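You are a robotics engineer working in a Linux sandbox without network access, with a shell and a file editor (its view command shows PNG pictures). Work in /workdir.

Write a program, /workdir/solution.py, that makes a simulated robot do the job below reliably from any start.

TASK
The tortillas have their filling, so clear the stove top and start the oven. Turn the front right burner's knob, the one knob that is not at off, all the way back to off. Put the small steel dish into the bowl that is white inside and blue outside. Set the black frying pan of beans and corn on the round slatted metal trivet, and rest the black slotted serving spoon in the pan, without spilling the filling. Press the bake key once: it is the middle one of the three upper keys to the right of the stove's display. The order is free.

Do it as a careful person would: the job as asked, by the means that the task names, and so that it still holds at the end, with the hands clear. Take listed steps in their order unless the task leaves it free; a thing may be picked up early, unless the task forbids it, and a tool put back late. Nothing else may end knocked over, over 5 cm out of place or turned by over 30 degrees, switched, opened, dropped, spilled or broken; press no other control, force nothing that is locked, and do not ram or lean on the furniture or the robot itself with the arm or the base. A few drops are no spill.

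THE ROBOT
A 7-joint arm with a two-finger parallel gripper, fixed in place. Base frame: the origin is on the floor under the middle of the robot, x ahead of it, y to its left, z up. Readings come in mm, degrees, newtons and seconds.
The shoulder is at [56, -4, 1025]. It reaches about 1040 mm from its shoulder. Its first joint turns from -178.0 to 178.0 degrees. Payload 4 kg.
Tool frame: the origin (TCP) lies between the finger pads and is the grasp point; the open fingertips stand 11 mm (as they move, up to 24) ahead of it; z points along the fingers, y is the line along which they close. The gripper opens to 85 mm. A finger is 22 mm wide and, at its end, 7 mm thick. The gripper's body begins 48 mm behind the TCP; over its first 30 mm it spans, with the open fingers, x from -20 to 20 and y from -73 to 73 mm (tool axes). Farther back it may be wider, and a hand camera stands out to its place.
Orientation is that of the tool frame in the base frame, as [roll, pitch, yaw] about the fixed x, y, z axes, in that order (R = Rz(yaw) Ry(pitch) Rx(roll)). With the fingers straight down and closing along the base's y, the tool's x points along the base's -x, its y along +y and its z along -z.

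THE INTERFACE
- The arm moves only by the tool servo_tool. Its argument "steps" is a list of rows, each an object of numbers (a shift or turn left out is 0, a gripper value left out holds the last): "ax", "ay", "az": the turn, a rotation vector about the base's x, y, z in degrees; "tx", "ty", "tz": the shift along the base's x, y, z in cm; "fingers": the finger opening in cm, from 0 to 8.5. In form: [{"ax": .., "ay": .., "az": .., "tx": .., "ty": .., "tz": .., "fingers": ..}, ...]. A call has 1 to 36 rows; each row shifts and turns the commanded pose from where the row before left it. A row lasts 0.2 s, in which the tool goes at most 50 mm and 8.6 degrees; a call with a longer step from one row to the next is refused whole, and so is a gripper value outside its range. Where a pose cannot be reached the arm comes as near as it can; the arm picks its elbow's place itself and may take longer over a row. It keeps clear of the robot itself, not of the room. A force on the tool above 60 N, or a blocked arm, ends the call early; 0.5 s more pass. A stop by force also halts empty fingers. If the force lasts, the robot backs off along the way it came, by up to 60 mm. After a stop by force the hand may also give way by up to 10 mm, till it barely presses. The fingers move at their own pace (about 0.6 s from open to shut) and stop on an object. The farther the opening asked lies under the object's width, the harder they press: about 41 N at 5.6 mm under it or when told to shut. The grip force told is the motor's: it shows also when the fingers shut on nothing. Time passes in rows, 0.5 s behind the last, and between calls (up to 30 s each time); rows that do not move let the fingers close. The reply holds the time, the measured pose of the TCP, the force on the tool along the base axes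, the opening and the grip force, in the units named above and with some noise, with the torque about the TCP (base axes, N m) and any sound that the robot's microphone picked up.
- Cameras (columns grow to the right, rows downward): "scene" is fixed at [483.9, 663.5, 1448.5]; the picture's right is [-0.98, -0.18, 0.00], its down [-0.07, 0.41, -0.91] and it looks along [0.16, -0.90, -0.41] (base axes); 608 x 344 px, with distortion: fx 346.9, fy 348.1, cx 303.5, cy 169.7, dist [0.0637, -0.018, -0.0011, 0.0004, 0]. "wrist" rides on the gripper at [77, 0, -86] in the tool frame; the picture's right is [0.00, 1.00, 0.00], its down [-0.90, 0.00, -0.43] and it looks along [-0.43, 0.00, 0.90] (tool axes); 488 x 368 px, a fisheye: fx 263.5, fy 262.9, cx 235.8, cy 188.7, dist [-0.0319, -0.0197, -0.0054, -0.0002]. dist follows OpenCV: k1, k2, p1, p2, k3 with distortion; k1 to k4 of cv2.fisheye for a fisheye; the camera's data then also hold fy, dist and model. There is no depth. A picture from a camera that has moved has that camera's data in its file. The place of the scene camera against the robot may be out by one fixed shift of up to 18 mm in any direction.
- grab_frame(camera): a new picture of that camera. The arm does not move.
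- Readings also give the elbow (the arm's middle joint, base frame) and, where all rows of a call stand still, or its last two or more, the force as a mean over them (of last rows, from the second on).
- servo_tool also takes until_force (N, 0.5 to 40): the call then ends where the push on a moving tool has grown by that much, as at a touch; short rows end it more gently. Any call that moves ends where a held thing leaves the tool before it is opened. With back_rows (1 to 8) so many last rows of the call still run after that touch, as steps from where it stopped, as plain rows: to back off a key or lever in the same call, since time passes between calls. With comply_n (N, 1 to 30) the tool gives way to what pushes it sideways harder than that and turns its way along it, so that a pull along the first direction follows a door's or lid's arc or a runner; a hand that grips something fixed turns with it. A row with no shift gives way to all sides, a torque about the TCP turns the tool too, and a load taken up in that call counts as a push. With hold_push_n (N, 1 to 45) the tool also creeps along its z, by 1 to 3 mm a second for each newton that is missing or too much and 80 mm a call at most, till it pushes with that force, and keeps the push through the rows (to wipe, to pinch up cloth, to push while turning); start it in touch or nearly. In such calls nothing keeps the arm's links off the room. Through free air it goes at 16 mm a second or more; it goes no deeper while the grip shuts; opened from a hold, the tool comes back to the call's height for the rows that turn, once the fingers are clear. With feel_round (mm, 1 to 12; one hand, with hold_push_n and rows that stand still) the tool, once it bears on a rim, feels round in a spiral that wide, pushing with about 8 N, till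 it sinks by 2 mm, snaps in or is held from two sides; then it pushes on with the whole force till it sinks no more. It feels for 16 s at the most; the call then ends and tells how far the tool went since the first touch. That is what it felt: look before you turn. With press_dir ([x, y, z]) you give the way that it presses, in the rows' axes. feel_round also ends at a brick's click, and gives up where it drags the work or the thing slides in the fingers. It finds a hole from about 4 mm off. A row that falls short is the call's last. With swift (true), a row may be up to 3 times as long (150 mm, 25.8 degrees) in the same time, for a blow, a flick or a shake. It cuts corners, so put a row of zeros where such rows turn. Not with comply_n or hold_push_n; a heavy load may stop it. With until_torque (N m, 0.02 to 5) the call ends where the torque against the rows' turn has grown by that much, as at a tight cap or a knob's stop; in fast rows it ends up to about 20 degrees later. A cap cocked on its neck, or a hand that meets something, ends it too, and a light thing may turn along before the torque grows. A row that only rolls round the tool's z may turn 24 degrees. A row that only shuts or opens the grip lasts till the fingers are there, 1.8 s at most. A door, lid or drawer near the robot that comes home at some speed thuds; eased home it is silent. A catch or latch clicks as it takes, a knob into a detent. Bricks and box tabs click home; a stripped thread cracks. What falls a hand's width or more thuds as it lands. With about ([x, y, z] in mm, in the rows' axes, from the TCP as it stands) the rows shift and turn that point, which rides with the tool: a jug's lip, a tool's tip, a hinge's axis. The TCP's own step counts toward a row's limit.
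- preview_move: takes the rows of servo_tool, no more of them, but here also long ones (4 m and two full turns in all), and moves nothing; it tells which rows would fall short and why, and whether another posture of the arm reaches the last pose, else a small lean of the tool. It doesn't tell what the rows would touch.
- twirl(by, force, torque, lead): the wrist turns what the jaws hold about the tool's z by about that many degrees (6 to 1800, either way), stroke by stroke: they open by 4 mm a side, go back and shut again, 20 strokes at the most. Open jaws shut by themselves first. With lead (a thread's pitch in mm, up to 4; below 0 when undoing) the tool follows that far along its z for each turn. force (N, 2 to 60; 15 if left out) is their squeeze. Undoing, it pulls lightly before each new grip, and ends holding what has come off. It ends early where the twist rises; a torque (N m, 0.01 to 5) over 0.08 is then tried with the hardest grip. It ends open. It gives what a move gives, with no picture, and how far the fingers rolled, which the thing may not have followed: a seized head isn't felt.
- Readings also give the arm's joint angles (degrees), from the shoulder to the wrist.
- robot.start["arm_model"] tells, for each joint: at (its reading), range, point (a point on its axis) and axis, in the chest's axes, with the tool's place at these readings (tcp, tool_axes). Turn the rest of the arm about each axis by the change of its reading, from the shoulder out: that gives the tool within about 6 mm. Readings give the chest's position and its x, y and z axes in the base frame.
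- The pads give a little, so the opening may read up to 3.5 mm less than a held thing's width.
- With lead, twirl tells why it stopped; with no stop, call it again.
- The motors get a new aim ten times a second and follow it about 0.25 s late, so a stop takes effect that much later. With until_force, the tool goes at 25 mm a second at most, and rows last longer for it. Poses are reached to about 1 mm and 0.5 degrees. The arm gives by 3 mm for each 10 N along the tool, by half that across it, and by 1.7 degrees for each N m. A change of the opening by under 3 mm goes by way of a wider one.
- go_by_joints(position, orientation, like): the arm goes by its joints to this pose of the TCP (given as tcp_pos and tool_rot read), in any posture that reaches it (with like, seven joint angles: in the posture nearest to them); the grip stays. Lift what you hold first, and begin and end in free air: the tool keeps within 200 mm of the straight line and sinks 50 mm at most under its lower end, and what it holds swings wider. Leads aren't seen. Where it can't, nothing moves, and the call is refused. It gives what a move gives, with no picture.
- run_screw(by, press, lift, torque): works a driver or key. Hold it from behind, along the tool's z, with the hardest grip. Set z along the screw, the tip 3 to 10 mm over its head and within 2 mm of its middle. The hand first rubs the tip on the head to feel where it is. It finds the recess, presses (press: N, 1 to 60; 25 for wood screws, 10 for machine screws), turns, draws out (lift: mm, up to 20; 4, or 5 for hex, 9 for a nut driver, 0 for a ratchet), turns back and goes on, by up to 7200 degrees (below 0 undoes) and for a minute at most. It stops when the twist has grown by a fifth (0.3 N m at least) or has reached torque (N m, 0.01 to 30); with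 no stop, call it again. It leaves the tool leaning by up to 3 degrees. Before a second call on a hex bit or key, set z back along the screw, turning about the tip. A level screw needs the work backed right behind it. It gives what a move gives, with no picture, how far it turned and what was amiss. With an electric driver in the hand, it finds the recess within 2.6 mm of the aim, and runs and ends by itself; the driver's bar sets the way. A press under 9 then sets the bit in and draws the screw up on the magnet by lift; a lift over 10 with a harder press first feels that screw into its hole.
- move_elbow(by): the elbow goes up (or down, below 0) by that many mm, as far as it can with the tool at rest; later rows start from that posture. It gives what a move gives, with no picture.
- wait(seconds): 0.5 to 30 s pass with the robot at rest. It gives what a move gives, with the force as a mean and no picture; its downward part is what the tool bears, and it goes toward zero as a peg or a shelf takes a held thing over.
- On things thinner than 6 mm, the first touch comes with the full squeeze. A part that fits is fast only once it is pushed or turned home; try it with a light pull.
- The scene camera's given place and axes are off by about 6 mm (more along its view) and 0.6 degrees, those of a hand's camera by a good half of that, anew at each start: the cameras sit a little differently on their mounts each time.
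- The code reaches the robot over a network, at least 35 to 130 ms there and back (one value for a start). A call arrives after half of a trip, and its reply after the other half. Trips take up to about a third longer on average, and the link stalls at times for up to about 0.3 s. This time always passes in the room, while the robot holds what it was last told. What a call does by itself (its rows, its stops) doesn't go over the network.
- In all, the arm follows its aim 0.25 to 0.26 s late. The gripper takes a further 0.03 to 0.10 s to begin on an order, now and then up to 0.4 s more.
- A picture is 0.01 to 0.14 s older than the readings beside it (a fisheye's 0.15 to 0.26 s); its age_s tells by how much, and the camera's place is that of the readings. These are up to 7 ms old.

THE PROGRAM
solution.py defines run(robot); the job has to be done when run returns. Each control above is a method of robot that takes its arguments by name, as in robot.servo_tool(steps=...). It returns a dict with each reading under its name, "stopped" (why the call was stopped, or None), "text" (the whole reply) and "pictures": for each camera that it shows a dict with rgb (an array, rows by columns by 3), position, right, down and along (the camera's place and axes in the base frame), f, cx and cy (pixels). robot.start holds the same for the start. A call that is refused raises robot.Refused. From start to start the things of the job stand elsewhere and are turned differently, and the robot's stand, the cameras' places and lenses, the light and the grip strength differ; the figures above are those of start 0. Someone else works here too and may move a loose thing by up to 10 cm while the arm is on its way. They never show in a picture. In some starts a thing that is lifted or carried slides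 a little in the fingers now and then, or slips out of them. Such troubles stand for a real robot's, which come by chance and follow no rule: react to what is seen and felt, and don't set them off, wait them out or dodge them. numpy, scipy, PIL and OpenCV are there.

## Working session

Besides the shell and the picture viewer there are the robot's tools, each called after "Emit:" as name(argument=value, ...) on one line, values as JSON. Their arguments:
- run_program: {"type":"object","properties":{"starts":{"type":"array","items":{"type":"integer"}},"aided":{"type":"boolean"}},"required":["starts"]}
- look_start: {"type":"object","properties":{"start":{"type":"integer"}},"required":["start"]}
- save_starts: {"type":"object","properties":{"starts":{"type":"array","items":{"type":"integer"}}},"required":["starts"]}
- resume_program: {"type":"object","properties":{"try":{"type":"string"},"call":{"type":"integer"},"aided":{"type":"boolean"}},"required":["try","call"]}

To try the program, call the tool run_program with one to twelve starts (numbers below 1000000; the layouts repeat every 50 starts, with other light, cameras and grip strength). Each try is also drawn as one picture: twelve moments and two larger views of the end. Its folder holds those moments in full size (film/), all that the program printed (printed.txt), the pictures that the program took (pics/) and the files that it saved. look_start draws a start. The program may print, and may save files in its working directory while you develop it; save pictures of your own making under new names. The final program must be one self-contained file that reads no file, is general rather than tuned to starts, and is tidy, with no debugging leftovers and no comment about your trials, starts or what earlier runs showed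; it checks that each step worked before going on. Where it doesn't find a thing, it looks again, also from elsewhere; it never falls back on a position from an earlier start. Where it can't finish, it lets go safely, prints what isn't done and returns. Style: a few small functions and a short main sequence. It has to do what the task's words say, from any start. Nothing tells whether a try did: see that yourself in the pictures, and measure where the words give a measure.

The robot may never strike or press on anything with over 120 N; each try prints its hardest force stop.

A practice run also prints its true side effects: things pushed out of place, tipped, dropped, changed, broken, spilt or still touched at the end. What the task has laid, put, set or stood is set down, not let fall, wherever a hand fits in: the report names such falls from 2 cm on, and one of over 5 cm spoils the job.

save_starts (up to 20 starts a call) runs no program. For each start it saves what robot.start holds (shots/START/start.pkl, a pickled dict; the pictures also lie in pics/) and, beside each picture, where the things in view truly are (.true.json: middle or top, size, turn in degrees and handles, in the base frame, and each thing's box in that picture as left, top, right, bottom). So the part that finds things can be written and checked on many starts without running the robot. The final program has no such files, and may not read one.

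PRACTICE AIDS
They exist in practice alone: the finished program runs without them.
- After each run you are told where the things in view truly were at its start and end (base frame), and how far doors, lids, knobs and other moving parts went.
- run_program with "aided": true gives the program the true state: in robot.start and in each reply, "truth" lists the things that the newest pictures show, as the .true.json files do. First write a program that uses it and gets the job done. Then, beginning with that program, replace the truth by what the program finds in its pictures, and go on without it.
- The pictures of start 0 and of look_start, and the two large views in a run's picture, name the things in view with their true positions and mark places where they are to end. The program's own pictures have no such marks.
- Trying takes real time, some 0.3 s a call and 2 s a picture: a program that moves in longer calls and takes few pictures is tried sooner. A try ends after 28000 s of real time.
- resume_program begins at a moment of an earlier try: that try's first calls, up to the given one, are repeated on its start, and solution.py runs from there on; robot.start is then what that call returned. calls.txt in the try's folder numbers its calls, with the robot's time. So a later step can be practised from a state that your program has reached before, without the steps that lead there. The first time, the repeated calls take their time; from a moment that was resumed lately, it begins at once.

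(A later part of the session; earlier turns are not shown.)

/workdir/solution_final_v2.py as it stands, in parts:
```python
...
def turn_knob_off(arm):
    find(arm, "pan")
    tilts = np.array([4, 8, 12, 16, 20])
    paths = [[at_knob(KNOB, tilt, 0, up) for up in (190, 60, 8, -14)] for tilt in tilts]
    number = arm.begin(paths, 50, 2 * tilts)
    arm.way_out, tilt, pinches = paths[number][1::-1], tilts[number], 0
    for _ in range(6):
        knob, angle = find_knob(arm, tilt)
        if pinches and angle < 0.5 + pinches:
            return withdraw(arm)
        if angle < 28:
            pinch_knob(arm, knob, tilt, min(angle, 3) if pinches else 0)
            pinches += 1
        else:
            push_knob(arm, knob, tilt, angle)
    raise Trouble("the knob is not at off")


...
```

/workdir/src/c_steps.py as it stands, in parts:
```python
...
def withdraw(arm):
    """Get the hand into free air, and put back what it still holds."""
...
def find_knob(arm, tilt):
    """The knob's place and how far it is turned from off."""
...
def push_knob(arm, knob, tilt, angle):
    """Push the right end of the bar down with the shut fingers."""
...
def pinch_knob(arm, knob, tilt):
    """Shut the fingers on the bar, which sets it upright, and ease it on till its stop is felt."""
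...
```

Emit:
run_program(starts=[1025,1007,1032,1037], aided=true)

```text
start 1025: the program ran to its end; ended at 128 s after 70 calls; force stops 0; side effects: none; picture: runs/047_start1025/film.png
truly, at the start (base frame, mm): front right burner knob middle [421.0, 45.0, 838.0], turned to 90.0 degrees (shut 0.0, open 180.0); small steel dish middle [806.0, 297.0, 924.0], turned -122.0 degrees; leftover bowl top [422.0, -758.0, 923.0], turned -72.0 degrees; frying pan middle [601.0, 0.0, 999.0], turned -90.0 degrees; trivet middle [406.0, -169.0, 924.0], turned 14.0 degrees; black slotted spoon middle [650.0, -564.0, 930.0], turned -106.0 degrees; bake key middle [1010.0, 235.0, 1144.0], slid to -0.0 (shut 0.0, open 2.0)
truly, at the end (base frame, mm): front right burner knob middle [421.0, 45.0, 838.0], turned to 2.3 degrees (shut 0.0, open 180.0); small steel dish middle [806.0, 297.0, 924.0], turned -122.0 degrees; frying pan middle [601.0, 0.0, 999.0], turned -90.0 degrees; trivet middle [406.0, -169.0, 924.0], turned 14.0 degrees; black slotted spoon middle [650.0, -564.0, 930.0], turned -106.0 degrees; bake key middle [1010.0, 235.0, 1144.0], slid to -0.0 (shut 0.0, open 2.0); back right burner knob middle [421.0, 124.0, 838.0], turned to 0.0 degrees (shut 0.0, open 180.0); right grate middle [715.0, 103.0, 927.0], turned -90.0 degrees; purple knitted towel middle [374.0, 76.0, 695.0]
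truly, parts that move: front right burner knob turns from 0 (shut) to 180 (open) degrees: 90 at the start, -0 to 90 on the way, 2.3 at the end; bake key slides from 0 (shut) to 2 (open) mm: -0 at the start, -0 to -0 on the way, -0 at the end; back right burner knob turns from 0 (shut) to 180 (open) degrees: 0 at the start, 0 to 0 on the way, 0 at the end; top drawer slides from 0 (shut) to 475 (open) mm: 0 at the start, 0 to 0 on the way, 0 at the end; browning dial turns from 0 (shut) to 240 (open) degrees: 100 at the start, 100 to 100 on the way, 100 at the end; toaster lever slides from 0 (shut) to 58 (open) mm: -0 at the start, -0 to -0 on the way, -0 at the end; blender power key slides from 0 (shut) to 2 (open) mm: -0 at the start, -0 to -0 on the way, -0 at the end; blender pulse key slides from 0 (shut) to 2 (open) mm: -0 at the start, -0 to -0 on the way, -0 at the end

start 1007: the program ran to its end; ended at 107 s after 66 calls; force stops 0; side effects: none; picture: runs/047_start1007/film.png
truly, at the start (base frame, mm): front right burner knob middle [337.0, 188.0, 838.0], turned to 90.0 degrees (shut 0.0, open 180.0); small steel dish middle [503.0, 716.0, 924.0], turned -70.0 degrees; frying pan middle [496.0, 284.0, 999.0], turned -45.0 degrees; trivet middle [578.0, -11.0, 924.0], turned -175.0 degrees; black slotted spoon middle [810.0, 81.0, 930.0], turned -45.0 degrees; bake key middle [619.0, 739.0, 1144.0], slid to -0.0 (shut 0.0, open 2.0)
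truly, at the end (base frame, mm): front right burner knob middle [337.0, 188.0, 838.0], turned to 0.0 degrees (shut 0.0, open 180.0); small steel dish middle [503.0, 716.0, 924.0], turned -70.0 degrees; frying pan middle [496.0, 284.0, 999.0], turned -45.0 degrees; trivet middle [578.0, -11.0, 924.0], turned -175.0 degrees; black slotted spoon middle [810.0, 81.0, 930.0], turned -45.0 degrees; bake key middle [619.0, 739.0, 1144.0], slid to -0.0 (shut 0.0, open 2.0); back right burner knob middle [281.0, 244.0, 838.0], turned to 0.0 degrees (shut 0.0, open 180.0); right grate middle [503.0, 437.0, 927.0], turned -45.0 degrees; purple knitted towel middle [282.0, 177.0, 695.0]
truly, parts that move: front right burner knob turns from 0 (shut) to 180 (open) degrees: 90 at the start, -0 to 90 on the way, 0 at the end; bake key slides from 0 (shut) to 2 (open) mm: -0 at the start, -0 to -0 on the way, -0 at the end; back right burner knob turns from 0 (shut) to 180 (open) degrees: 0 at the start, 0 to 0 on the way, 0 at the end; top drawer slides from 0 (shut) to 475 (open) mm: 0 at the start, 0 to 0 on the way, 0 at the end; browning dial turns from 0 (shut) to 240 (open) degrees: 100 at the start, 100 to 100 on the way, 100 at the end; toaster lever slides from 0 (shut) to 58 (open) mm: -0 at the start, -0 to -0 on the way, -0 at the end; blender power key slides from 0 (shut) to 2 (open) mm: -0 at the start, -0 to -0 on the way, -0 at the end; blender pulse key slides from 0 (shut) to 2 (open) mm: -0 at the start, -0 to -0 on the way, -0 at the end

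start 1032: the program ran to its end; ended at 112 s after 66 calls; force stops 0; side effects: none; picture: runs/047_start1032/film.png
truly, at the start (base frame, mm): front right burner knob middle [266.0, 259.0, 838.0], turned to 90.0 degrees (shut 0.0, open 180.0); small steel dish middle [377.0, 745.0, 924.0], turned 130.0 degrees; frying pan middle [425.0, 355.0, 999.0], turned -45.0 degrees; trivet middle [491.0, 28.0, 924.0], turned 167.0 degrees; black slotted spoon middle [739.0, 152.0, 930.0], turned -45.0 degrees; bake key middle [548.0, 810.0, 1144.0], slid to -0.0 (shut 0.0, open 2.0)
truly, at the end (base frame, mm): front right burner knob middle [266.0, 259.0, 838.0], turned to -0.0 degrees (shut 0.0, open 180.0); small steel dish middle [377.0, 745.0, 924.0], turned 130.0 degrees; frying pan middle [425.0, 355.0, 999.0], turned -45.0 degrees; trivet middle [491.0, 28.0, 924.0], turned 167.0 degrees; black slotted spoon middle [739.0, 152.0, 930.0], turned -45.0 degrees; bake key middle [548.0, 810.0, 1144.0], slid to -0.0 (shut 0.0, open 2.0); back right burner knob middle [210.0, 315.0, 838.0], turned to 0.0 degrees (shut 0.0, open 180.0); right grate middle [432.0, 508.0, 927.0], turned -45.0 degrees; purple knitted towel middle [211.0, 248.0, 695.0]
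truly, parts that move: front right burner knob turns from 0 (shut) to 180 (open) degrees: 90 at the start, -0 to 90 on the way, -0 at the end; bake key slides from 0 (shut) to 2 (open) mm: -0 at the start, -0 to -0 on the way, -0 at the end; back right burner knob turns from 0 (shut) to 180 (open) degrees: 0 at the start, 0 to 0 on the way, 0 at the end; top drawer slides from 0 (shut) to 475 (open) mm: 0 at the start, 0 to 0 on the way, 0 at the end; browning dial turns from 0 (shut) to 240 (open) degrees: 100 at the start, 100 to 100 on the way, 100 at the end; blender power key slides from 0 (shut) to 2 (open) mm: -0 at the start, -0 to -0 on the way, -0 at the end; toaster lever slides from 0 (shut) to 58 (open) mm: -0 at the start, -0 to -0 on the way, -0 at the end; blender pulse key slides from 0 (shut) to 2 (open) mm: -0 at the start, -0 to -0 on the way, -0 at the end

start 1037: the program ran to its end; ended at 126 s after 72 calls; force stops 0; side effects: none; picture: runs/047_start1037/film.png
truly, at the start (base frame, mm): front right burner knob middle [271.0, -205.0, 838.0], turned to 90.0 degrees (shut 0.0, open 180.0); small steel dish middle [704.0, 53.0, 924.0], turned 91.0 degrees; leftover bowl top [310.0, -788.0, 923.0], turned -168.0 degrees; frying pan middle [451.0, -250.0, 999.0], turned -90.0 degrees; trivet middle [284.0, -419.0, 924.0], turned -163.0 degrees; black slotted spoon middle [530.0, -615.0, 930.0], turned -90.0 degrees; right grate middle [564.0, -147.0, 927.0], turned -90.0 degrees; back right burner knob middle [271.0, -126.0, 838.0], turned to 0.0 degrees (shut 0.0, open 180.0)
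truly, at the end (base frame, mm): front right burner knob middle [271.0, -205.0, 838.0], turned to -0.0 degrees (shut 0.0, open 180.0); small steel dish middle [704.0, 53.0, 924.0], turned 91.0 degrees; leftover bowl top [307.0, -788.0, 923.0], turned -166.0 degrees; frying pan middle [451.0, -250.0, 999.0], turned -90.0 degrees; trivet middle [284.0, -419.0, 924.0], turned -163.0 degrees; black slotted spoon middle [530.0, -615.0, 930.0], turned -90.0 degrees; back right burner knob middle [271.0, -126.0, 838.0], turned to 0.0 degrees (shut 0.0, open 180.0); right grate middle [564.0, -147.0, 927.0], turned -90.0 degrees; purple knitted towel middle [224.0, -174.0, 695.0]
truly, parts that move: front right burner knob turns from 0 (shut) to 180 (open) degrees: 90 at the start, 0 to 90 on the way, -0 at the end; back right burner knob turns from 0 (shut) to 180 (open) degrees: 0 at the start, 0 to 0 on the way, 0 at the end; bake key slides from 0 (shut) to 2 (open) mm: -0 at the start, -0 to -0 on the way, -0 at the end; top drawer slides from 0 (shut) to 475 (open) mm: 0 at the start, 0 to 0 on the way, 0 at the end; browning dial turns from 0 (shut) to 240 (open) degrees: 100 at the start, 100 to 100 on the way, 100 at the end; toaster lever slides from 0 (shut) to 58 (open) mm: -0 at the start, -0 to -0 on the way, -0 at the end; blender power key slides from 0 (shut) to 2 (open) mm: -0 at the start, -0 to -0 on the way, -0 at the end; blender pulse key slides from 0 (shut) to 2 (open) mm: -0 at the start, -0 to -0 on the way, -0 at the end
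```

```bash
cd /workdir && cat build.sh && ls runs | tail -8 && cat runs/047_start1025/log.txt | cut -c1-220 | tail -60
```

```text
#!/bin/bash
# build.sh final | dev | truth
cd /workdir/src
case $1 in
final) cat a_core.py b_vision.py c_steps.py > ../solution.py;;
dev) cat a_core.py b_vision.py c_steps.py d_dev.py > ../solution.py;;
truth) cat a_core.py b_vision.py c_steps.py d_dev.py e_truth.py > ../solution.py;;
esac
python3 -c "compile(open('/workdir/solution.py').read(),'s','exec')"
045_start1035
045_start1110
045_start1137
046_start1025
047_start1007
047_start1025
047_start1032
047_start1037
#S measure_fingers pic 3 [0.  0.9 2.9 0.4]
21 go_by t52 [  91.5 -372.5 1089.2] e F [ 0.3 -1.  -0.7] M [0.04, 0.04, 0.02] w 50.8 0.0 q [-35  22   2  74  -1  67   2]   go_by_joints:374<travel:367<begin:384<face:779<calibrate_camera:860
22 PIC 4 wrist  view:440<calibrate_camera:861
#S measure_fingers pic 4 [-1.2  1.7  5.1  0.6]
23 go_by t56 [  64.1 -568.8 1062.9] e F [ 0.1 -0.9  0.3] M [0.02, -0.0, -0.03] w 50.8 0.0 q [-51  27   1  80  -1  36   1]   go_by_joints:374<travel:367<begin:384<face:779<calibrate_camera:860
24 PIC 5 wrist  view:440<calibrate_camera:861
#S measure_fingers pic 5 [-1.8  0.7  5.5  0.7]
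25 go_by t60 [  55.3 -576.  1024.6] e F [-0.2 -0.3  0.4] M [0.02, -0.01, 0.0] w 49.8 0.1 q [-58  30   0  82 -23  36  31]   go_by_joints:374<travel:367<begin:384<face:779<calibrate_camera:860
26 go_by t62 [  46.4 -600.6 1012.3] e F [-0.3 -0.4  0.2] M [-0.04, 0.03, 0.02] w 49.8 0.0 q [-66  34  -1  83 -45  36  60]   go_by_joints:374<travel:367<begin:384<face:779<calibrate_camera:860
27 go_by t65 [  20.2 -648.4 1014.6] e F [-0.4  0.3  0. ] M [-0.01, 0.01, -0.01] w 49.8 0.1 q [-73  37  -2  84 -67  36  90]   go_by_joints:374<travel:367<begin:384<face:779<calibrate_camera:860
28 go_by t66 [   0.9 -675.2 1017.9] e F [ 0.1  0.1 -0.2] M [-0.02, -0.02, -0.01] w 49.8 0.1 q [-76  38  -2  85 -76  36 102]   go_by_joints:374<travel:367<begin:384<face:779<calibrate_camera:860
29 PIC 6 wrist  view:440<calibrate_camera:861
#S measure_fingers pic 6 [-0.8  1.1  2.1  0.6]
30 go_by t70 [  47.4 -560.4 1052.1] e F [-0.2 -0.1  0.4] M [-0.0, -0.01, 0.01] w 50.4 0.1 q [-64  34   5  72 -43  59  94]   go_by_joints:374<travel:367<begin:384<face:779<survey_kitchen:870
31 go_by t72 [  54.9 -402.  1138.8] e F [0.  0.5 0.6] M [0.0, 0.01, 0.0] w 50.1 0.2 q [-40  22  11  64 -14  80  69]   go_by_joints:374<travel:367<begin:384<face:779<survey_kitchen:870
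32 go_by t75 [  44.8 -251.1 1244.9] e F [-0.4 -0.5  0. ] M [-0.03, -0.03, 0.01] w 50.1 0.0 q [-17  10   9  62   4  92  37]   go_by_joints:374<travel:367<begin:384<face:779<survey_kitchen:870
33 go_by t77 [  34.5   -9.8 1292.4] e F [0.2 0.7 0.4] M [-0.02, 0.01, 0.01] w 50.1 0.0 q [-1 -5 -4 72 -1 85  2]   go_by_joints:374<travel:367<begin:384<face:779<survey_kitchen:870
34 PIC 7 wrist  view:440<picture:433<survey_kitchen:871
#S measure_stove pic 7 0.70 ok 0.0 1.2 0.0 -0.1 err 0.9 -3.1 0.1
35 go_by t81 [ 123.    -3.8 1259.9] e F [ 0.6 -0.3  0.8] M [-0.01, -0.02, 0.01] w 50.1 0.1 q [ 4 14  0 53  0 95  1]   go_by_joints:374<travel:367<begin:384<face:779<find:799<turn_knob_off:1001
36 PIC 8 wrist  view:440<picture:433<sighting:784<find:800<turn_knob_off:1001
#S spot_pan pic 8 0.80 ok 179.0 55.1 946.0 -95.6 err -0.3 -0.6 0.1
37 go_by t84 [ 132.    46.8 1250.6] e F [0.1 0.3 0.6] M [-0.04, -0.01, 0.01] w 50.1 0.0 q [ 9 16 -2 52  0 94  0]   go_by_joints:374<travel:367<begin:384<face:779<find:799<turn_knob_off:1001
38 PIC 9 wrist  view:440<picture:433<sighting:784<find:800<turn_knob_off:1001
#S spot_pan pic 9 0.75 ok 180.2 56.3 946.0 -95.5 err 0.9 0.5 0.1
39 go_by t87 [ 114.7   30.9 1177.7] e F [-0.1  0.8  0.2] M [0.01, 0.03, 0.01] w 50.1 0.1 q [ -5  18 -20  62   6  91  30]   go_by_joints:374<travel:367<begin:384<turn_knob_off:1004
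40 go_by t90 [  83.4   18.7 1121.4] e F [ 1.  -0.2 -0.5] M [0.01, -0.02, -0.01] w 50.1 0.1 q [-19  20 -38  73  11  87  60]   go_by_joints:374<travel:367<begin:384<turn_knob_off:1004
41 go_by t92 [  45.4   10.8 1083.2] e F [-0.2 -0.1 -0.2] M [0.0, 0.0, 0.0] w 50.6 0.0 q [-34  21 -57  84  16  83  89]   go_by_joints:374<travel:367<begin:384<turn_knob_off:1004
42 go_by t94 [   4.9    5.2 1059.8] e F [-0.2 -0.8 -0.1] M [-0.01, -0.05, -0.01] w 50.1 0.0 q [-48  24 -78  94  23  80 118]   go_by_joints:374<travel:367<begin:384<turn_knob_off:1004
43 go_by t96 [ -25.6   -0.4 1049.2] e F [0.4 0.3 0.5] M [-0.04, 0.0, 0.02] w 50.1 0.0 q [-60  26 -94 102  28  77 141]   go_by_joints:374<travel:367<begin:384<turn_knob_off:1004
44 servo t98 [-33.7  -0.6 917.6] e F [ 0.   0.4 -0.2] M [0.03, -0.0, -0.02] w 50.1 0.0 q [-48  31 -78 120  40  56 130]   servo:389<move:404<find_knob:967<turn_knob_off:1007
45 servo t99 [-33.7  -0.7 917.9] e F [-0.7 -0.2  0.6] M [0.0, 0.0, -0.02] w 56.4 0.1 q [-48  31 -78 120  40  56 130]   servo:389<grip:421<find_knob:968<turn_knob_off:1007
46 servo t99 [-33.7  -0.7 917.9] e F [-0.4 -0.3 -0.9] M [0.01, 0.02, 0.03] w 56.4 0.1 q [-48  31 -78 120  40  56 130]   servo:389<move:404<find_knob:970<turn_knob_off:1007
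47 PIC 10 wrist  view:440<picture:433<find_knob:971<turn_knob_off:1007
#S spot_knob pic 10 (array([  0.5,   3.4, 838. ]), np.int64(90)) 90.0
48 servo t101 [-33.7  -0.7 917.9] e F [0.3 0.2 0.5] M [0.01, -0.0, -0.02] w 0.0 31.0 q [-48  31 -78 120  40  56 130]   servo:389<grip:421<push_knob:981<turn_knob_off:1014
49 servo t102 [-14.9 -18.6 875.1] e F [-1.1 -0.9 -0.4] M [0.0, 0.05, 0.04] w 0.0 31.5 q [-44  36 -69 121  47  51 128]   servo:389<move:404<push_knob:982<turn_knob_off:1014
50 servo t104 [-19.7 -15.9 849.4] e F [-0.9 -4.9  3.6] M [0.03, -0.01, -0.03] w 0.0 31.5 q [-41  38 -65 124  52  47 123]   servo:389<move:404<push_knob:983<turn_knob_off:1014
51 servo t106 [-26.6 -16.7 900.1] e F [ 0.4 -0.1 -0.3] M [0.04, 0.03, 0.0] w 0.0 30.7 q [-48  33 -74 121  43  53 130]   servo:389<move:404<push_knob:984<turn_knob_off:1014
52 servo t106 [-32.7  -0.7 920.5] e F [-0.  -0.1 -0.5] M [0.01, -0.03, 0.0] w 0.0 31.6 q [-48  30 -78 120  39  56 130]   servo:389<move:404<find_knob:967<turn_knob_off:1007
53 servo t108 [-32.7  -0.3 920.7] e F [-0.3 -0.5  0.2] M [0.02, -0.02, -0.02] w 56.3 0.1 q [-48  30 -78 120  39  56 130]   servo:389<grip:421<find_knob:968<turn_knob_off:1007
54 servo t108 [-32.7  -0.4 920.7] e F [ 0.4 -0.2  0.4] M [-0.0, -0.02, 0.01] w 56.3 0.0 q [-48  30 -78 120  39  56 130]   servo:389<move:404<find_knob:970<turn_knob_off:1007
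55 PIC 11 wrist  view:440<picture:433<find_knob:971<turn_knob_off:1007
#S spot_knob pic 11 (array([  0.4,   2. , 838. ]), np.float64(5.5)) 5.9
56 servo t110 [-26.7   3.2 900.3] e F [-0.9  0.1  0.1] M [0.02, 0.03, 0.01] w 56.3 0.1 q [-44  32 -73 121  42  53 128]   servo:389<move:404<pinch_knob:989<turn_knob_off:1012
57 servo t113 [-19.3   2.4 846.6] e F [-0.4 -0.3 -0.2] M [0.01, -0.06, -0.01] w 56.3 0.1 q [-36  38 -64 124  52  46 120]   servo:389<move:404<pinch_knob:990<turn_knob_off:1012
58 servo t115 [-20.3   3.2 846.9] e F [-2.7  1.8 -0.6] M [0.02, -0.14, -0.07] w 12.5 29.9 q [-37  37 -64 124  52  46 120]   servo:389<grip:421<pinch_knob:991<turn_knob_off:1012
59 wait t116 [-20.3   3.2 846.9] e [0 1 0] [0 0 0] F [-2.8  2.2 -0.7] M [0.01, -0.1, -0.05] w 12.5 29.8 q [-37  37 -64 124  52  46 120]   load:425<pinch_knob:993<turn_knob_off:1012
60 servo t117 [-20.3   3.1 846.9] e F [-2.4  2.6  0.5] M [-0.09, 0.03, -0.07] w 12.5 30.0 q [-37  38 -64 124  51  46 120]   servo:389<move:404<pinch_knob:995<turn_knob_off:1012
61 wait t118 [-20.3   3.1 846.9] e [0 1 0] [0 0 0] F [-2.   3.2 -0.2] M [-0.08, 0.09, -0.03] w 12.5 30.2 q [-37  38 -64 124  51  46 120]   load:425<pinch_knob:993<turn_knob_off:1012
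62 servo t119 [-20.3   3.1 846.9] e F [-2.1  2.8 -1. ] M [-0.27, 0.02, -0.05] w 12.5 29.9 q [-37  38 -64 124  51  46 121]   servo:389<move:404<pinch_knob:995<turn_knob_off:1012
63 wait t120 [-20.3   3.1 846.9] e [0 1 0] [0 0 0] F [-2.7  1.5 -0.6] M [-0.26, -0.03, -0.09] w 12.5 30.2 q [-37  38 -64 124  51  46 121]   load:425<pinch_knob:993<turn_knob_off:1012
64 servo t121 [-19.6   1.5 847.3] e F [-0.3  0.   0. ] M [-0.04, -0.01, -0.01] w 56.5 0.1 q [-38  38 -64 124  51  45 121]   servo:389<grip:421<pinch_knob:996<turn_knob_off:1012
65 servo t123 [-26.    2.3 900.7] e F [ 0.3  0.1 -0.3] M [0.03, -0.02, -0.02] w 56.5 0.1 q [-44  32 -73 121  42  53 128]   servo:389<move:404<pinch_knob:997<turn_knob_off:1012
66 servo t124 [-32.    0.8 920.7] e F [-0.4  0.   0.2] M [-0.04, 0.0, 0.01] w 56.5 0.0 q [-48  30 -77 120  39  55 130]   servo:389<move:404<find_knob:967<turn_knob_off:1007
67 servo t125 [-32.    0.7 920.7] e F [ 0.2  0.9 -0.4] M [-0.03, -0.02, 0.01] w 56.5 0.1 q [-48  30 -77 120  39  56 130]   servo:389<grip:421<find_knob:968<turn_knob_off:1007
68 servo t126 [-32.    0.7 920.7] e F [ 0.1 -0.   0.7] M [0.01, -0.04, -0.02] w 56.5 0.2 q [-48  30 -77 120  39  56 130]   servo:389<move:404<find_knob:970<turn_knob_off:1007
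69 PIC 12 wrist  view:440<picture:433<find_knob:971<turn_knob_off:1007
#S spot_knob pic 12 (array([  0.2,   1.9, 838. ]), np.float64(2.5)) 2.3
70 servo t128 [ -27.4    0.6 1049.1] e F [ 0.4  0.5 -0.3] M [-0.05, -0.02, -0.01] w 56.5 0.1 q [-61  24 -94 103  27  76 142]   servo:389<move:404<withdraw:949<turn_knob_off:1009
```

```bash
cd /workdir && cat src/c_steps.py
```

```text
# ---------------------------------------------------------------- looking for things

# For each thing: how it is spotted, from how far and at what slant, and the places to look over.
SEARCHES = {
    "pan": (spot_pan, 380, 0, [[170, 0], [30, -350], [100, -600]]),
    "bowl": (spot_bowl, 300, 40, [[80, -620], [100, -820], [100, -380]]),
    "dish": (spot_dish, 250, 0, [[400, 250], [170, 240], [200, -130], [100, -400], [100, -650]]),
    "spoon": (spot_spoon, 330, 0, [[200, -470], [60, -350], [150, -700], [300, 150]]),
    "trivet": (spot_trivet, 300, 0, [[30, -370], [60, -600], [200, -280]]),
}


def face(arm, place, distance, slant=0, swing=0):
    """Turn the wrist camera on a place, as nearly from that distance and slant as the arm allows."""
    sight = turn(Y, 8 - CAMERA_TILT)[:3, 2]
    options = list(itertools.product((1, 0.85, 1.2), (-25, 0, 25), range(0, 61, 10), (0, 180)))
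    poses = [pointing(place, arm.bearing(place) + side, lean + (CAMERA_TILT - 8) * (1 if roll == 0 else -1), roll)
             @ shift(-CAMERA - part * distance * sight) for part, side, lean, roll in options]
    costs = [abs(lean - slant) + 3 * max(slant - lean, 0) + 0.1 * abs(side - swing) + 30 * abs(part - 1)
             for part, side, lean, _ in options]
    arm.begin([[pose] for pose in poses], 85, np.array(costs))


def sighting(arm, name, near, reach):
    """The thing's pose in a new picture, or None."""
    view = arm.picture()
    for other, points in arm.things.items():
        if not other.startswith(name):
            view.hide(points)
    return SEARCHES[name][0](view, near, reach)


def find(arm, name):
    """Look where the thing was last seen, then over the likely places. Gives its pose as seen from close by."""
    _, distance, slant, places = SEARCHES[name]
    looks = [(np.append(place, COUNTER_Z), 1.3 * distance) for place in places]
    if name in arm.seen:
        looks.insert(0, (arm.seen[name][:3, 3], distance))
    for (lean, swing), (place, away) in itertools.product(((0, 0), (20, 25)), looks):
        for _ in range(3):
            face(arm, place + 30 * Z, away, slant + lean, swing)
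            pose = sighting(arm, name, place, 0.9 * away)
            if pose is None:
                break
            if away == distance and np.linalg.norm(pose[:2, 3] - place[:2]) < 30:
                note(arm, name, pose)
                return pose
            place, away = pose[:3, 3], distance
    raise Trouble(f"the {name} is not to be seen")


def note(arm, name, pose):
    """Remember where a thing is, and keep clear of it if it stands tall."""
    arm.seen[name] = pose
    if name == "bowl":
        arm.things["bowl"] = apply(pose, shell(BOWL, 4))
    if name == "pan":
        arm.things["pan"] = apply(pose, shell(PAN, 8))
        arm.things["pan handle"] = apply(pose, np.vstack(surfaces(HANDLE)))
        if arm.spoon_in_pan is not None:
            arm.things["pan spoon"] = apply(pose @ arm.spoon_in_pan, np.vstack(surfaces(SPOON)))


def check_same_place(name, before, now, slack=15):
    if now is not None and np.linalg.norm(now[:2, 3] - before[:2, 3]) > slack:
        raise Trouble(f"the {name} has been moved")


def check_unmoved(arm, name, elsewhere):
    """A last look from where the hand is, or from elsewhere if that shows nothing."""
    here, before = arm.aim, arm.seen[name]
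    now = sighting(arm, name, before[:3, 3], 120)
    if now is None:
        arm.move(elsewhere)
        now = sighting(arm, name, before[:3, 3], 120)
        arm.move(here, touch=6)
    check_same_place(name, before, now)


def check_pan_unmoved(arm, pattern=WHOLE_PAN, least=0.35):
    check_same_place("pan", arm.seen["pan"], spot_shifted(arm.picture(), arm.seen["pan"], pattern, least))


# ---------------------------------------------------------------- the kitchen

def find_stove(arm):
    """Look ahead and to both sides till the stove is made out; from then on work in its frame."""
    for tilt, azimuth in itertools.product((20, 30), (0, 30, -30)):
        arm.begin([[pointing(arm.shoulder + 270 * heading(azimuth) + 300 * Z, azimuth, tilt, 180)]], 85)
        stove = spot_stove(arm.picture())
        if stove is not None:
            return arm.work_in(stove)
    raise Trouble("the stove is not to be seen")


def calibrate_camera(arm):
    """Tell how the wrist camera sits on its mount, from the fingertips seen against the counter."""
    find(arm, "pan")
    arm.grip(50)
    fits = []
    for y, slant in ((-250, 0), (-400, 0), (-650, 20), (-750, 40)):
        face(arm, [130, y, COUNTER_Z], 280, slant)
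        fits.append(measure_fingers(arm.view("wrist", arm.pose), arm.opening))
    offsets, scores = np.split(np.array(fits), [3], axis=1)
    if scores.max() < 0.35:
        raise Trouble("the fingertips are not to be seen")
    arm.camera_error = -np.median(offsets[scores[:, 0] > 0.85 * scores.max()], 0)


def survey_kitchen(arm):
    for slant, y in itertools.product((10, 30), (0, -100, 100)):
        face(arm, [150, y, STOVE_Z], 500, slant)
        stove = measure_stove(arm.picture())
        if stove is not None:
            return arm.work_in(stove)
    raise Trouble("the edges of the stove are not to be seen")


# ---------------------------------------------------------------- taking and putting

def approach(grasp, gap, aside=0.0):
    """The path of a grasp: over the thing, before it, next to it, at it; then eased aside and lifted."""
    near = grasp @ shift(-gap * Z)
    return [shift(90 * Z) @ near, near @ shift(-60 * Z), near, grasp,
            shift(aside + 6 * Z) @ grasp, shift(aside + 100 * Z) @ grasp]


def pinch(arm, grasp, on_wall=False):
    """Go in and shut the fingers. Returns whether they hold something."""
    if arm.move(grasp, touch=6) and np.linalg.norm(arm.aim[:3, 3] - grasp[:3, 3]) > 11:
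        return False
    if on_wall:                                     # nearly shut, they get farther down a vessel's wall
        arm.grip(11)
        arm.press(unit(grasp[2, 1] * grasp[:3, 1] - Z), 3)
    arm.grip(0)
    return arm.opening > 1.5


def misses(arm, name):
    """How often a pinch has missed the thing where it lies now."""
    return sum(np.linalg.norm(place - arm.seen[name][:3, 3]) < 25 for place in arm.missed_at)


def pick(arm, name, paths, costs, opening):
    """Take a thing along the best of the paths, after a miss along another. Returns that path's number."""
    if misses(arm, name):
        costs = costs + np.random.default_rng(len(arm.missed_at)).uniform(0, 25, len(costs))
    arm.grip(opening)
    number = arm.begin(paths, opening, costs)
    over, before, near, grasp, eased, lifted = paths[number]
    arm.way_out = [before, over]
    arm.move(before)
    if arm.move(near, touch=6):
        raise Trouble("the fingers met something on the way down")
    check_unmoved(arm, name, before)
    if not pinch(arm, grasp, on_wall=name == "dish"):
        arm.missed_at.append(arm.seen[name][:3, 3])
        arm.grip(opening)
        raise Trouble(f"the fingers missed the {name}")
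    arm.way_out, arm.taken_from = [], (lifted, shift(-6 * Z) @ eased)
    arm.move(eased, lifted, step=15)
    check_grip(arm)
    return number


def riding(in_hand, balls):
    """A held thing's balls in the tool frame."""
    return np.c_[apply(in_hand, balls[:, :3]), balls[:, 3]]


def check_grip(arm):
    if arm.opening < 1.5:
        arm.taken_from, arm.held = None, NOTHING
        raise Trouble("the fingers are empty")


def put(arm, over, rest, opening, slack, early=20):
    """Lower the held thing from over its place till it rests, let go and draw back."""
    arm.way_out = [over]
    if arm.move(shift(-slack * Z) @ rest, touch=2.5) and arm.aim[2, 3] > rest[2, 3] + early:
        raise Trouble("something is in the way below")
    arm.grip(opening)
    arm.way_out, arm.taken_from, arm.held = [], None, NOTHING
    arm.move(arm.aim @ shift(-25 * Z), step=10)
    arm.move(over)


def withdraw(arm):
    """Get the hand into free air, and put back what it still holds."""
    way, arm.way_out = arm.way_out, []
    arm.move(*way)
    if arm.taken_from is not None and arm.opening > 1.5:
        over, grasp = arm.taken_from
        arm.travel(over, arm.plan([[over, grasp]], arm.opening)[1])
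        put(arm, over, grasp, arm.opening + 15, 6, np.inf)
    arm.taken_from, arm.held = None, NOTHING


# ---------------------------------------------------------------- the knob

def at_knob(knob, tilt, right, up, back=0.0):
    """Fingers down before the knob, their tips offset from the middle of its bar; higher up, farther out."""
    out = np.interp(up, [8, 60, 190], [3, 25, 35]) + back
    return pointing(knob - right * Y + up * KNOB_UP - out * X, 0, tilt, 180) @ shift([14, 0, -24])


def find_knob(arm, tilt):
    """The knob's place and how far it is turned from off."""
    arm.move(at_knob(KNOB, tilt, 0, 60))
    arm.grip(56)
    for right, up in ((0, 60), (0, 45), (10, 80), (-10, 80)):
        arm.move(at_knob(KNOB, tilt, right, up))
        found = spot_knob(arm.picture())
        if found is not None:
            return found
    raise Trouble("the knob is not to be seen")


def push_knob(arm, knob, tilt, angle):
    """Push the right end of the bar down with the shut fingers."""
    arc = [at_knob(knob, tilt, 7.5 + 14 * np.cos(a) + 6 * np.sin(a), 6 * np.cos(a) - 14 * np.sin(a))
           for a in np.radians(np.linspace(max(80 - angle, 0), 75, 6))]
    arm.grip(0)
    arm.move(at_knob(knob, tilt, 21, 40), shift(8 * KNOB_UP) @ arc[0])
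    arm.move(*arc, touch=15)
    arm.move(at_knob(knob, tilt, 20, 0, 4), at_knob(knob, tilt, 20, 40))


def pinch_knob(arm, knob, tilt):
    """Shut the fingers on the bar, which sets it upright, and ease it on till its stop is felt."""
    arm.move(at_knob(knob, tilt, 0, 40))
    arm.move(at_knob(knob, tilt, 0, 8, 3), at_knob(knob, tilt, 0, -14), touch=8)
    arm.grip(7)
    for _ in range(8):
        if arm.load()[1] @ KNOB_OUT > 0.14:
            break
        arm.move(shift(knob) @ turn(KNOB_OUT, -0.5) @ shift(-knob) @ arm.aim)
    arm.grip(56)
    arm.move(at_knob(knob, tilt, 0, -12, 6), at_knob(knob, tilt, 0, 40), step=10)


def turn_knob_off(arm):
    find(arm, "pan")
    tilts = np.array([4, 8, 12, 16, 20])
    paths = [[at_knob(KNOB, tilt, 0, up) for up in (190, 60, 8, -14)] for tilt in tilts]
    number = arm.begin(paths, 50, 2 * tilts)
    arm.way_out, tilt, pinched = paths[number][1::-1], tilts[number], False
    for _ in range(6):
        knob, angle = find_knob(arm, tilt)
        if pinched and angle < 3:
            return withdraw(arm)
        pinched = angle < 28
        if pinched:
            pinch_knob(arm, knob, tilt)
        else:
            push_knob(arm, knob, tilt, angle)
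    raise Trouble("the knob is not at off")


# ---------------------------------------------------------------- the dish

def rim_pinch(side, lean, flare=28, deeper=0.0):
    """A tool pose in the dish's frame that pinches its rim, leaning along the wall, camera up."""
    return (turn(Z, side) @ shift([-DISH_R, 0, DISH_H]) @ turn(Y, -flare) @ shift(-deeper * Z)
            @ turn(X, lean + 180) @ turn(Z, -90 * np.sign(lean)) @ shift(-13 * Z))


def pick_dish(arm, dish):
    """Pinch the dish's rim and lift it. Returns the dish's pose in the tool frame."""
    asides = np.vstack([0 * Z, ring(12, 0, 8)])                 # out from under the baking sheet's rim
    aside = asides[arm.gaps(dish[:3, 3] + asides + 55 * Z, 0.0).round().argmax()]
    options = list(itertools.product(range(-180, 180, 10), (-50, -42, -35, 35, 42, 50), (28, 18)))
    paths = [approach(dish @ rim_pinch(*option), 40, aside) for option in options]
    costs = np.array([abs(abs(lean) - 42) + 2 * (28 - flare) for _, lean, flare in options])
    side, lean, _ = options[pick(arm, "dish", paths, costs, 22)]
    in_hand = np.linalg.inv(rim_pinch(side, lean, deeper=4.0))
    arm.held = riding(in_hand, np.c_[ring(DISH_R - 12, DISH_H / 2, 8), np.full(8, 16)])
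    return in_hand


def ways_into_bowl(arm, bowl, in_hand):
    """Paths that bring the held dish down into the bowl, and what each costs."""
    centre, wall = bowl[:3, 3], np.array(BOWL, float)
    points = apply(in_hand, shell(DISH, 10))
    paths, costs = [], []
    for swing, tilt, roll in itertools.product((-15, 0, 15), range(25, 65, 5), range(-50, 51, 10)):
        pose = pointing([0, 0, 0], arm.bearing(centre) + swing, tilt, roll)
        slope = np.degrees(np.arccos((pose @ in_hand)[2, 2]))
        for ahead in (0, 8) if slope < 36 else ():
            centred = shift(ahead * heading(arm.bearing(centre)) - apply(pose @ in_hand, DISH_H / 2 * Z)) @ pose
            spots = apply(centred, points)
            height = (np.interp(np.hypot(spots[:, 0], spots[:, 1]), *wall.T) - spots[:, 2]).max()
            for spare in (0, 8, 16):
                paths.append([shift(centre + (height + up) * Z) @ centred for up in (90, spare)])
                costs.append(2 * (height + 2 * spare) + 0.5 * slope)
    return paths, np.array(costs)


def dish_is_in_bowl(arm):
    bowl = find(arm, "bowl")
    face(arm, bowl[:3, 3] + 30 * Z, 280)
    return shows_dish(arm.picture(), bowl)


def dish_into_bowl(arm):
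    if dish_is_in_bowl(arm):
        return
    find(arm, "pan")
    in_hand = pick_dish(arm, find(arm, "dish"))
    paths, costs = ways_into_bowl(arm, find(arm, "bowl"), in_hand)
    number, posture = arm.plan(paths, 10, costs)
    over, rest = paths[number]
    arm.travel(over, posture)
    check_grip(arm)
    put(arm, over, rest, 16, 4)
    if not dish_is_in_bowl(arm):
        raise Trouble("the dish is not in the bowl")


# ---------------------------------------------------------------- the spoon

SPOON_GRIPS = SPOON[[0, 1, 2, 4, 5, 6], :3]         # places that stay clear of the pan's rim
SPOON_BALANCE_X = -10.0
SPOON_AT_REST = shift([35, 0, 22]) @ turn(Y, 4) @ shift([-SPOON_HEAD_X, 0, SPOON_AXIS_Z])     # head on the filling


def pick_spoon(arm, spoon):
    """Pinch the spoon as near its balance as there is room, and lift it. Returns its pose in the tool frame."""
    level = standing(spoon[:3, 3], azimuth_of(spoon[:3, 0]))
    if misses(arm, "spoon") % 2:                    # it may lie the other way up than it seems
        spoon = spoon @ turn(X, 180)
    grasps, costs = [], []
    for along, across, roll in itertools.product(range(-50, 51, 10), range(-40, 41, 8), (0, 180)):
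        facing = standing([0, 0, 0], azimuth_of(spoon[:3, 0])) @ turn(X, across) @ pointing([0, 0, 0], 0, along, roll)
        for grip, back in itertools.product(SPOON_GRIPS, (14, 20)):
            grasps.append(shift(apply(spoon, grip)) @ facing @ shift(-back * Z))
            costs.append(0.3 * abs(along) + 1.5 * abs(across) + 10 * back + 0.6 * abs(grip[0] - SPOON_BALANCE_X))
    number = pick(arm, "spoon", [approach(grasp, 50) for grasp in grasps], np.array(costs), 40)
    arm.held = riding(np.linalg.inv(grasps[number]) @ spoon, SPOON)
    return np.linalg.inv(grasps[number]) @ level


def spoon_is_in_pan(arm):
    """Whether its handle sticks out over the rim where it was laid."""
    pan = find(arm, "pan")
    if arm.spoon_in_pan is not None:
        spoon = pan @ arm.spoon_in_pan
        for slant, swing in ((0, 0), (30, 25), (30, -25)):
            face(arm, apply(spoon, SPOON[1, :3]), 280, slant, swing)
            if shows_spoon(arm.picture(), spoon):
                return True
    return False


def spoon_into_pan(arm):
    if spoon_is_in_pan(arm):
        return
    in_hand = pick_spoon(arm, find(arm, "spoon"))
    arm.spoon_in_pan = None
    arm.forget("pan spoon")
    pan, sides = arm.seen["pan"], np.arange(-30, 76, 15)
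    rests = [pan @ turn(Z, side) @ SPOON_AT_REST @ np.linalg.inv(in_hand) for side in sides]
    number, posture = arm.plan([[shift(130 * Z) @ rest, rest] for rest in rests], 25, 0.5 * np.abs(sides - 45))
    over = shift(130 * Z) @ rests[number]
    arm.travel(over, posture)
    check_grip(arm)
    check_pan_unmoved(arm)
    put(arm, over, rests[number], arm.opening + 13, 18, 25)
    arm.spoon_in_pan = turn(Z, sides[number]) @ SPOON_AT_REST
    if not spoon_is_in_pan(arm):
        raise Trouble("the spoon is not in the pan")


# ---------------------------------------------------------------- the pan

HOOK = np.array([257.0, 0.0, 87.0])          # where the handle is held
HOOKED, LOOSE = 37.0, 62.0                   # rolls of the hand at which it bears the handle and is free of it
GIVE = 5.5                                   # how far the wrist rolls back under the load
PAN_MIDDLE, PAN_WEIGHT = np.array([38.0, 0.0, 25.0]), 16.0


def hook(pan, roll, back=0.0, up=0.0):
    """The open hand lying level across the pan's handle, its fingers rolled up from level by that angle.

    The pan is too heavy for a pinch. Rolled to HOOKED, one finger bears the handle from below and
    the other holds its end down.
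    """
    return shift(up * Z) @ pan @ shift(HOOK + (8 - back) * Y) @ turn(Y, -roll) @ pointing([0, 0, 0], 90, 90)


def carry_poses(pan, goal):
    """The pan's poses on its way, at the height from which it starts or at which it ends."""
    start, end = (shift((max(pan[2, 3], goal[2, 3]) - pose[2, 3]) * Z) @ pose for pose in (pan, goal))
    return [start] + between(start, end, np.linalg.norm(end[:3, 3] - start[:3, 3]) / 5.5 + 1e-3, 361)


def carry_path(pan, goal):
    return ([hook(pan, LOOSE, 45, 90), hook(pan, LOOSE, 45), hook(pan, LOOSE)]
            + [hook(pose, HOOKED, up=35) for pose in carry_poses(pan, goal)]
            + [hook(goal, HOOKED), hook(goal, LOOSE), hook(goal, LOOSE, 42), hook(goal, LOOSE, 42, 90)])


def on_trivet(arm, handle):
    """The pan's pose on the trivet with its handle toward that azimuth, its rim clear of the bowl."""
    centre = arm.seen["trivet"][:3, 3] - 8 * heading(handle)
    if "bowl" in arm.seen:
        away = centre - arm.seen["bowl"][:3, 3]
        centre = centre + np.clip(PAN_R + BOWL_R + 6 - np.linalg.norm(away), 0, 30) * unit(away)
    return standing(centre + TRIVET_H * Z, handle)


def plan_carry(arm, pan, twists):
    """How far to turn the pan where it stands, its pose on the trivet and the posture to begin in."""
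    options, paths, costs = [], [], []
    for twist, handle in itertools.product(twists, range(-170, -60, 5)):
        goal = on_trivet(arm, handle)
        overhang = max(0, FURNITURE[0, 0] - apply(goal, HANDLE[-1, :3])[0])
        options.append((twist, goal))
        paths.append(carry_path(pan @ turn(Z, twist), goal))
        costs.append(abs(twist) + 30 * (twist != 0) + 0.2 * overhang)
    in_hand = np.linalg.inv(hook(np.eye(4), HOOKED))
    burdens = np.outer([0] * 3 + [1] * 8 + [0] * 3, np.append(apply(in_hand, PAN_MIDDLE), PAN_WEIGHT))
    arm.forget("pan", "pan handle", "pan spoon")
    try:
        number, posture = arm.plan(paths, 85, np.array(costs), riding(in_hand, HANDLE[-2:]), burdens)
    finally:
        note(arm, "pan", pan)
    return *options[number], posture


def twist_pan(arm, pan, twist):
    """Turn the pan where it stands, by its handle pinched from above."""
    options = list(itertools.product((0, 15, 30), (0, 180)))
    paths = []
    for tilt, roll in options:
        grasp = shift(HOOK) @ pointing([0, 0, 0], 0, tilt, roll) @ shift(-8 * Z)
        arc = [pan @ turn(Z, part) @ grasp for part in np.linspace(0, twist, 7)]
        paths.append([shift(90 * Z) @ arc[0]] + arc + [shift(90 * Z) @ arc[-1]])
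    arm.grip(65)
    arm.forget("pan handle")
    try:
        number, posture = arm.plan(paths, 65, np.array([tilt for tilt, _ in options]))
    finally:
        note(arm, "pan", pan)
    path = paths[number]
    arm.travel(path[0], posture)
    check_pan_unmoved(arm)
    try:
        if not pinch(arm, path[1]):
            raise Trouble("the fingers missed the pan's handle")
        arm.move(*path[2:-1], step=10)
    finally:
        arm.grip(65)
        arm.move(shift(90 * Z) @ arm.aim)


def weight_borne(arm):
    return -arm.load()[0][2]


def reach_round_handle(arm, pan, posture):
    arm.grip(85)
    arm.travel(hook(pan, LOOSE, 45, 90), posture)
    arm.way_out = [hook(pan, LOOSE, 45, 90)]
    if arm.move(hook(pan, LOOSE, 45), touch=5):
        raise Trouble("the hand met something on the way down")
    arm.way_out.insert(0, arm.aim)
    check_pan_unmoved(arm, GRIP_FROM_SIDE, 0)
    if arm.move(hook(pan, LOOSE), touch=5):
        raise Trouble("the fingers met the pan's handle on the way in")
    arm.way_out = []


def set_pan_down(arm, pan):
    """Lower the hooked pan to that pose, ease the hook and draw the hand out."""
    arm.move(hook(pan, HOOKED - GIVE), step=5)
    arm.move(hook(pan, HOOKED), angle=1)
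    arm.move(hook(pan, LOOSE), angle=3)
    for _ in range(3):
        if weight_borne(arm) > 3:
            pan = shift(-6 * Z) @ pan
            arm.move(hook(pan, LOOSE), step=3)
    arm.move(hook(pan, LOOSE, 42), hook(pan, LOOSE, 42, 90), step=15)
    note(arm, "pan", pan)


def carry_pan(arm, pan, goal, posture):
    """Carry the pan to its goal, while the fixed camera watches the trivet. After trouble, bring it back."""
    trivet = arm.seen["trivet"]
    watched = watch_trivet(arm.view("scene"), trivet)
    reach_round_handle(arm, pan, posture)
    rest, way_back = pan, []
    try:
        arm.move(hook(pan, HOOKED), angle=3)
        arm.move(hook(pan, HOOKED - GIVE, up=8), angle=1)
        for pose in carry_poses(pan, goal):
            arm.move(hook(pose, HOOKED - GIVE, up=38), step=12 if way_back else 6, angle=2)
            way_back.insert(0, arm.aim)
            if weight_borne(arm) < 0.6 * PAN_WEIGHT:
                raise Trouble("the pan does not hang in the hand")
            check_same_place("trivet", trivet if watched is None else watched,
                             watch_trivet(arm.view("scene"), trivet), 70 if watched is None else 25)
        rest, way_back = goal, []
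    finally:
        arm.move(*way_back, step=12, angle=2)
        set_pan_down(arm, rest)


def pan_is_on_trivet(arm):
    pan = find(arm, "pan")
    return ("trivet" in arm.seen and pan[2, 3] == TRIVET_Z
            and np.linalg.norm(pan[:2, 3] - on_trivet(arm, azimuth_of(pan[:3, 0]))[:2, 3]) < 25)


def pan_onto_trivet(arm):
    if pan_is_on_trivet(arm):
        return
    find(arm, "trivet")
    twist, goal, posture = plan_carry(arm, arm.seen["pan"], (0, -20, -10, 10, 15, 20, 25, 30, 35, 40))
    if twist:
        twist_pan(arm, arm.seen["pan"], twist)
        find(arm, "pan")
        find(arm, "trivet")
        _, goal, posture = plan_carry(arm, arm.seen["pan"], (0,))
    carry_pan(arm, arm.seen["pan"], goal, posture)
    if not pan_is_on_trivet(arm):
        raise Trouble("the pan is not on the trivet")


# ---------------------------------------------------------------- the key

def at_key(key, gap, swing, tilt, roll):
    """The shut fingers held askew, so that one corner of their tips stands before the key."""
    pose = pointing(key - gap * KEY_AXIS, swing, tilt, roll)
    return pose @ shift(-np.sign(KEY_AXIS @ pose[:3, :3]) * [10.5, 7, 24])


def find_key(arm, slant):
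    arm.grip(50)
    for gap in (45, 70, 100):
        arm.move(at_key(KEY, gap, *slant))
        key = spot_key(arm.picture())
        if key is not None:
            return key[:3, 3]
    raise Trouble("the display is not to be seen")


def press_bake_key(arm):
    if arm.key_touched:
        raise Trouble("the key may have been pressed, and is not pressed again")
    options = list(itertools.product((18, -18, 26, -26), (60, 68), (0, 180)))
    paths = [[at_key(KEY, gap, *slant) for gap in (110, 12, -15)] for slant in options]
    costs = np.array([abs(swing) + tilt + roll / 10 for swing, tilt, roll in options])
    number, posture = arm.plan(paths, 0, costs, touching=1)
    slant = options[number]
    arm.travel(paths[number][0], posture)
    arm.way_out = paths[number][:1]
    key = find_key(arm, slant)
    arm.grip(0)
    arm.move(at_key(key, 9, *slant))
    arm.key_touched = True
    heard = arm.press(KEY_AXIS, 6)
    arm.key_touched = "click" in heard
    arm.move(at_key(key, 25, *slant))
    withdraw(arm)
    if not arm.key_touched:
        raise Trouble("the key did not click")


# ---------------------------------------------------------------- the job

def attempt(arm, step, tries=8):
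    """Do a step, beginning it anew after trouble. Returns whether it is done."""
    for _ in range(tries):
        try:
            withdraw(arm)
            step(arm)
            return True
        except Trouble as trouble:
            print(f"{step.__name__}: {trouble}")
    return False


def run(robot):
    arm = Arm(robot)
    placings = [dish_into_bowl, spoon_into_pan, pan_onto_trivet]
    left = steps = [turn_knob_off, *placings, press_bake_key]
    if all(attempt(arm, step) for step in (find_stove, calibrate_camera, survey_kitchen)):
        left = [step for step in steps if not attempt(arm, step)]
        # Once more: what failed is tried again, and what was placed is checked.
        left = [step for step in steps if step in left + placings and not attempt(arm, step, 3)]
    attempt(arm, withdraw)
    print("Not done: " + ", ".join(step.__name__ for step in left) if left else "All done.")
```

```bash
cd /workdir && python3 - <<'EOF'
p='src/c_steps.py'
s=open(p).read()
old='''    arm.way_out, tilt, pinched = paths[number][1::-1], tilts[number], False
    for _ in range(6):
        knob, angle = find_knob(arm, tilt)
        if pinched and angle < 3:
            return withdraw(arm)
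        pinched = angle < 28
        if pinched:
            pinch_knob(arm, knob, tilt)
        else:
            push_knob(arm, knob, tilt, angle)
'''
new='''    arm.way_out, tilt, pinches = paths[number][1::-1], tilts[number], 0
    for _ in range(7):
        knob, angle = find_knob(arm, tilt)
        if pinches and angle < (1.5 if pinches < 3 else 3):
            return withdraw(arm)
        if angle < 28:
            pinch_knob(arm, knob, tilt)
            pinches += 1
        else:
            push_knob(arm, knob, tilt, angle)
'''
assert old in s
open(p,'w').write(s.replace(old,new))
EOF
cat exp.sh; cat src/x9.py 2>/dev/null || cat x9.py; ./exp.sh x9.py; tail -5 solution.py
```

```text
#!/bin/bash
cd /workdir/src; cat a_core.py b_vision.py c_steps.py d_dev.py $2 ../$1 > ../solution.py
python3 -c "compile(open('/workdir/solution.py').read(),'s','exec')"
def _run0(robot):
    arm=Arm(robot)
    for step in (find_stove, calibrate_camera, survey_kitchen, turn_knob_off): attempt(arm, step)
    try: _run0(_Rob(robot))
    finally: _pk.dump(_PICS,open('pics.pkl','wb'))
def _run0(robot):
    arm=Arm(robot)
    for step in (find_stove, calibrate_camera, survey_kitchen, turn_knob_off): attempt(arm, step)
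```

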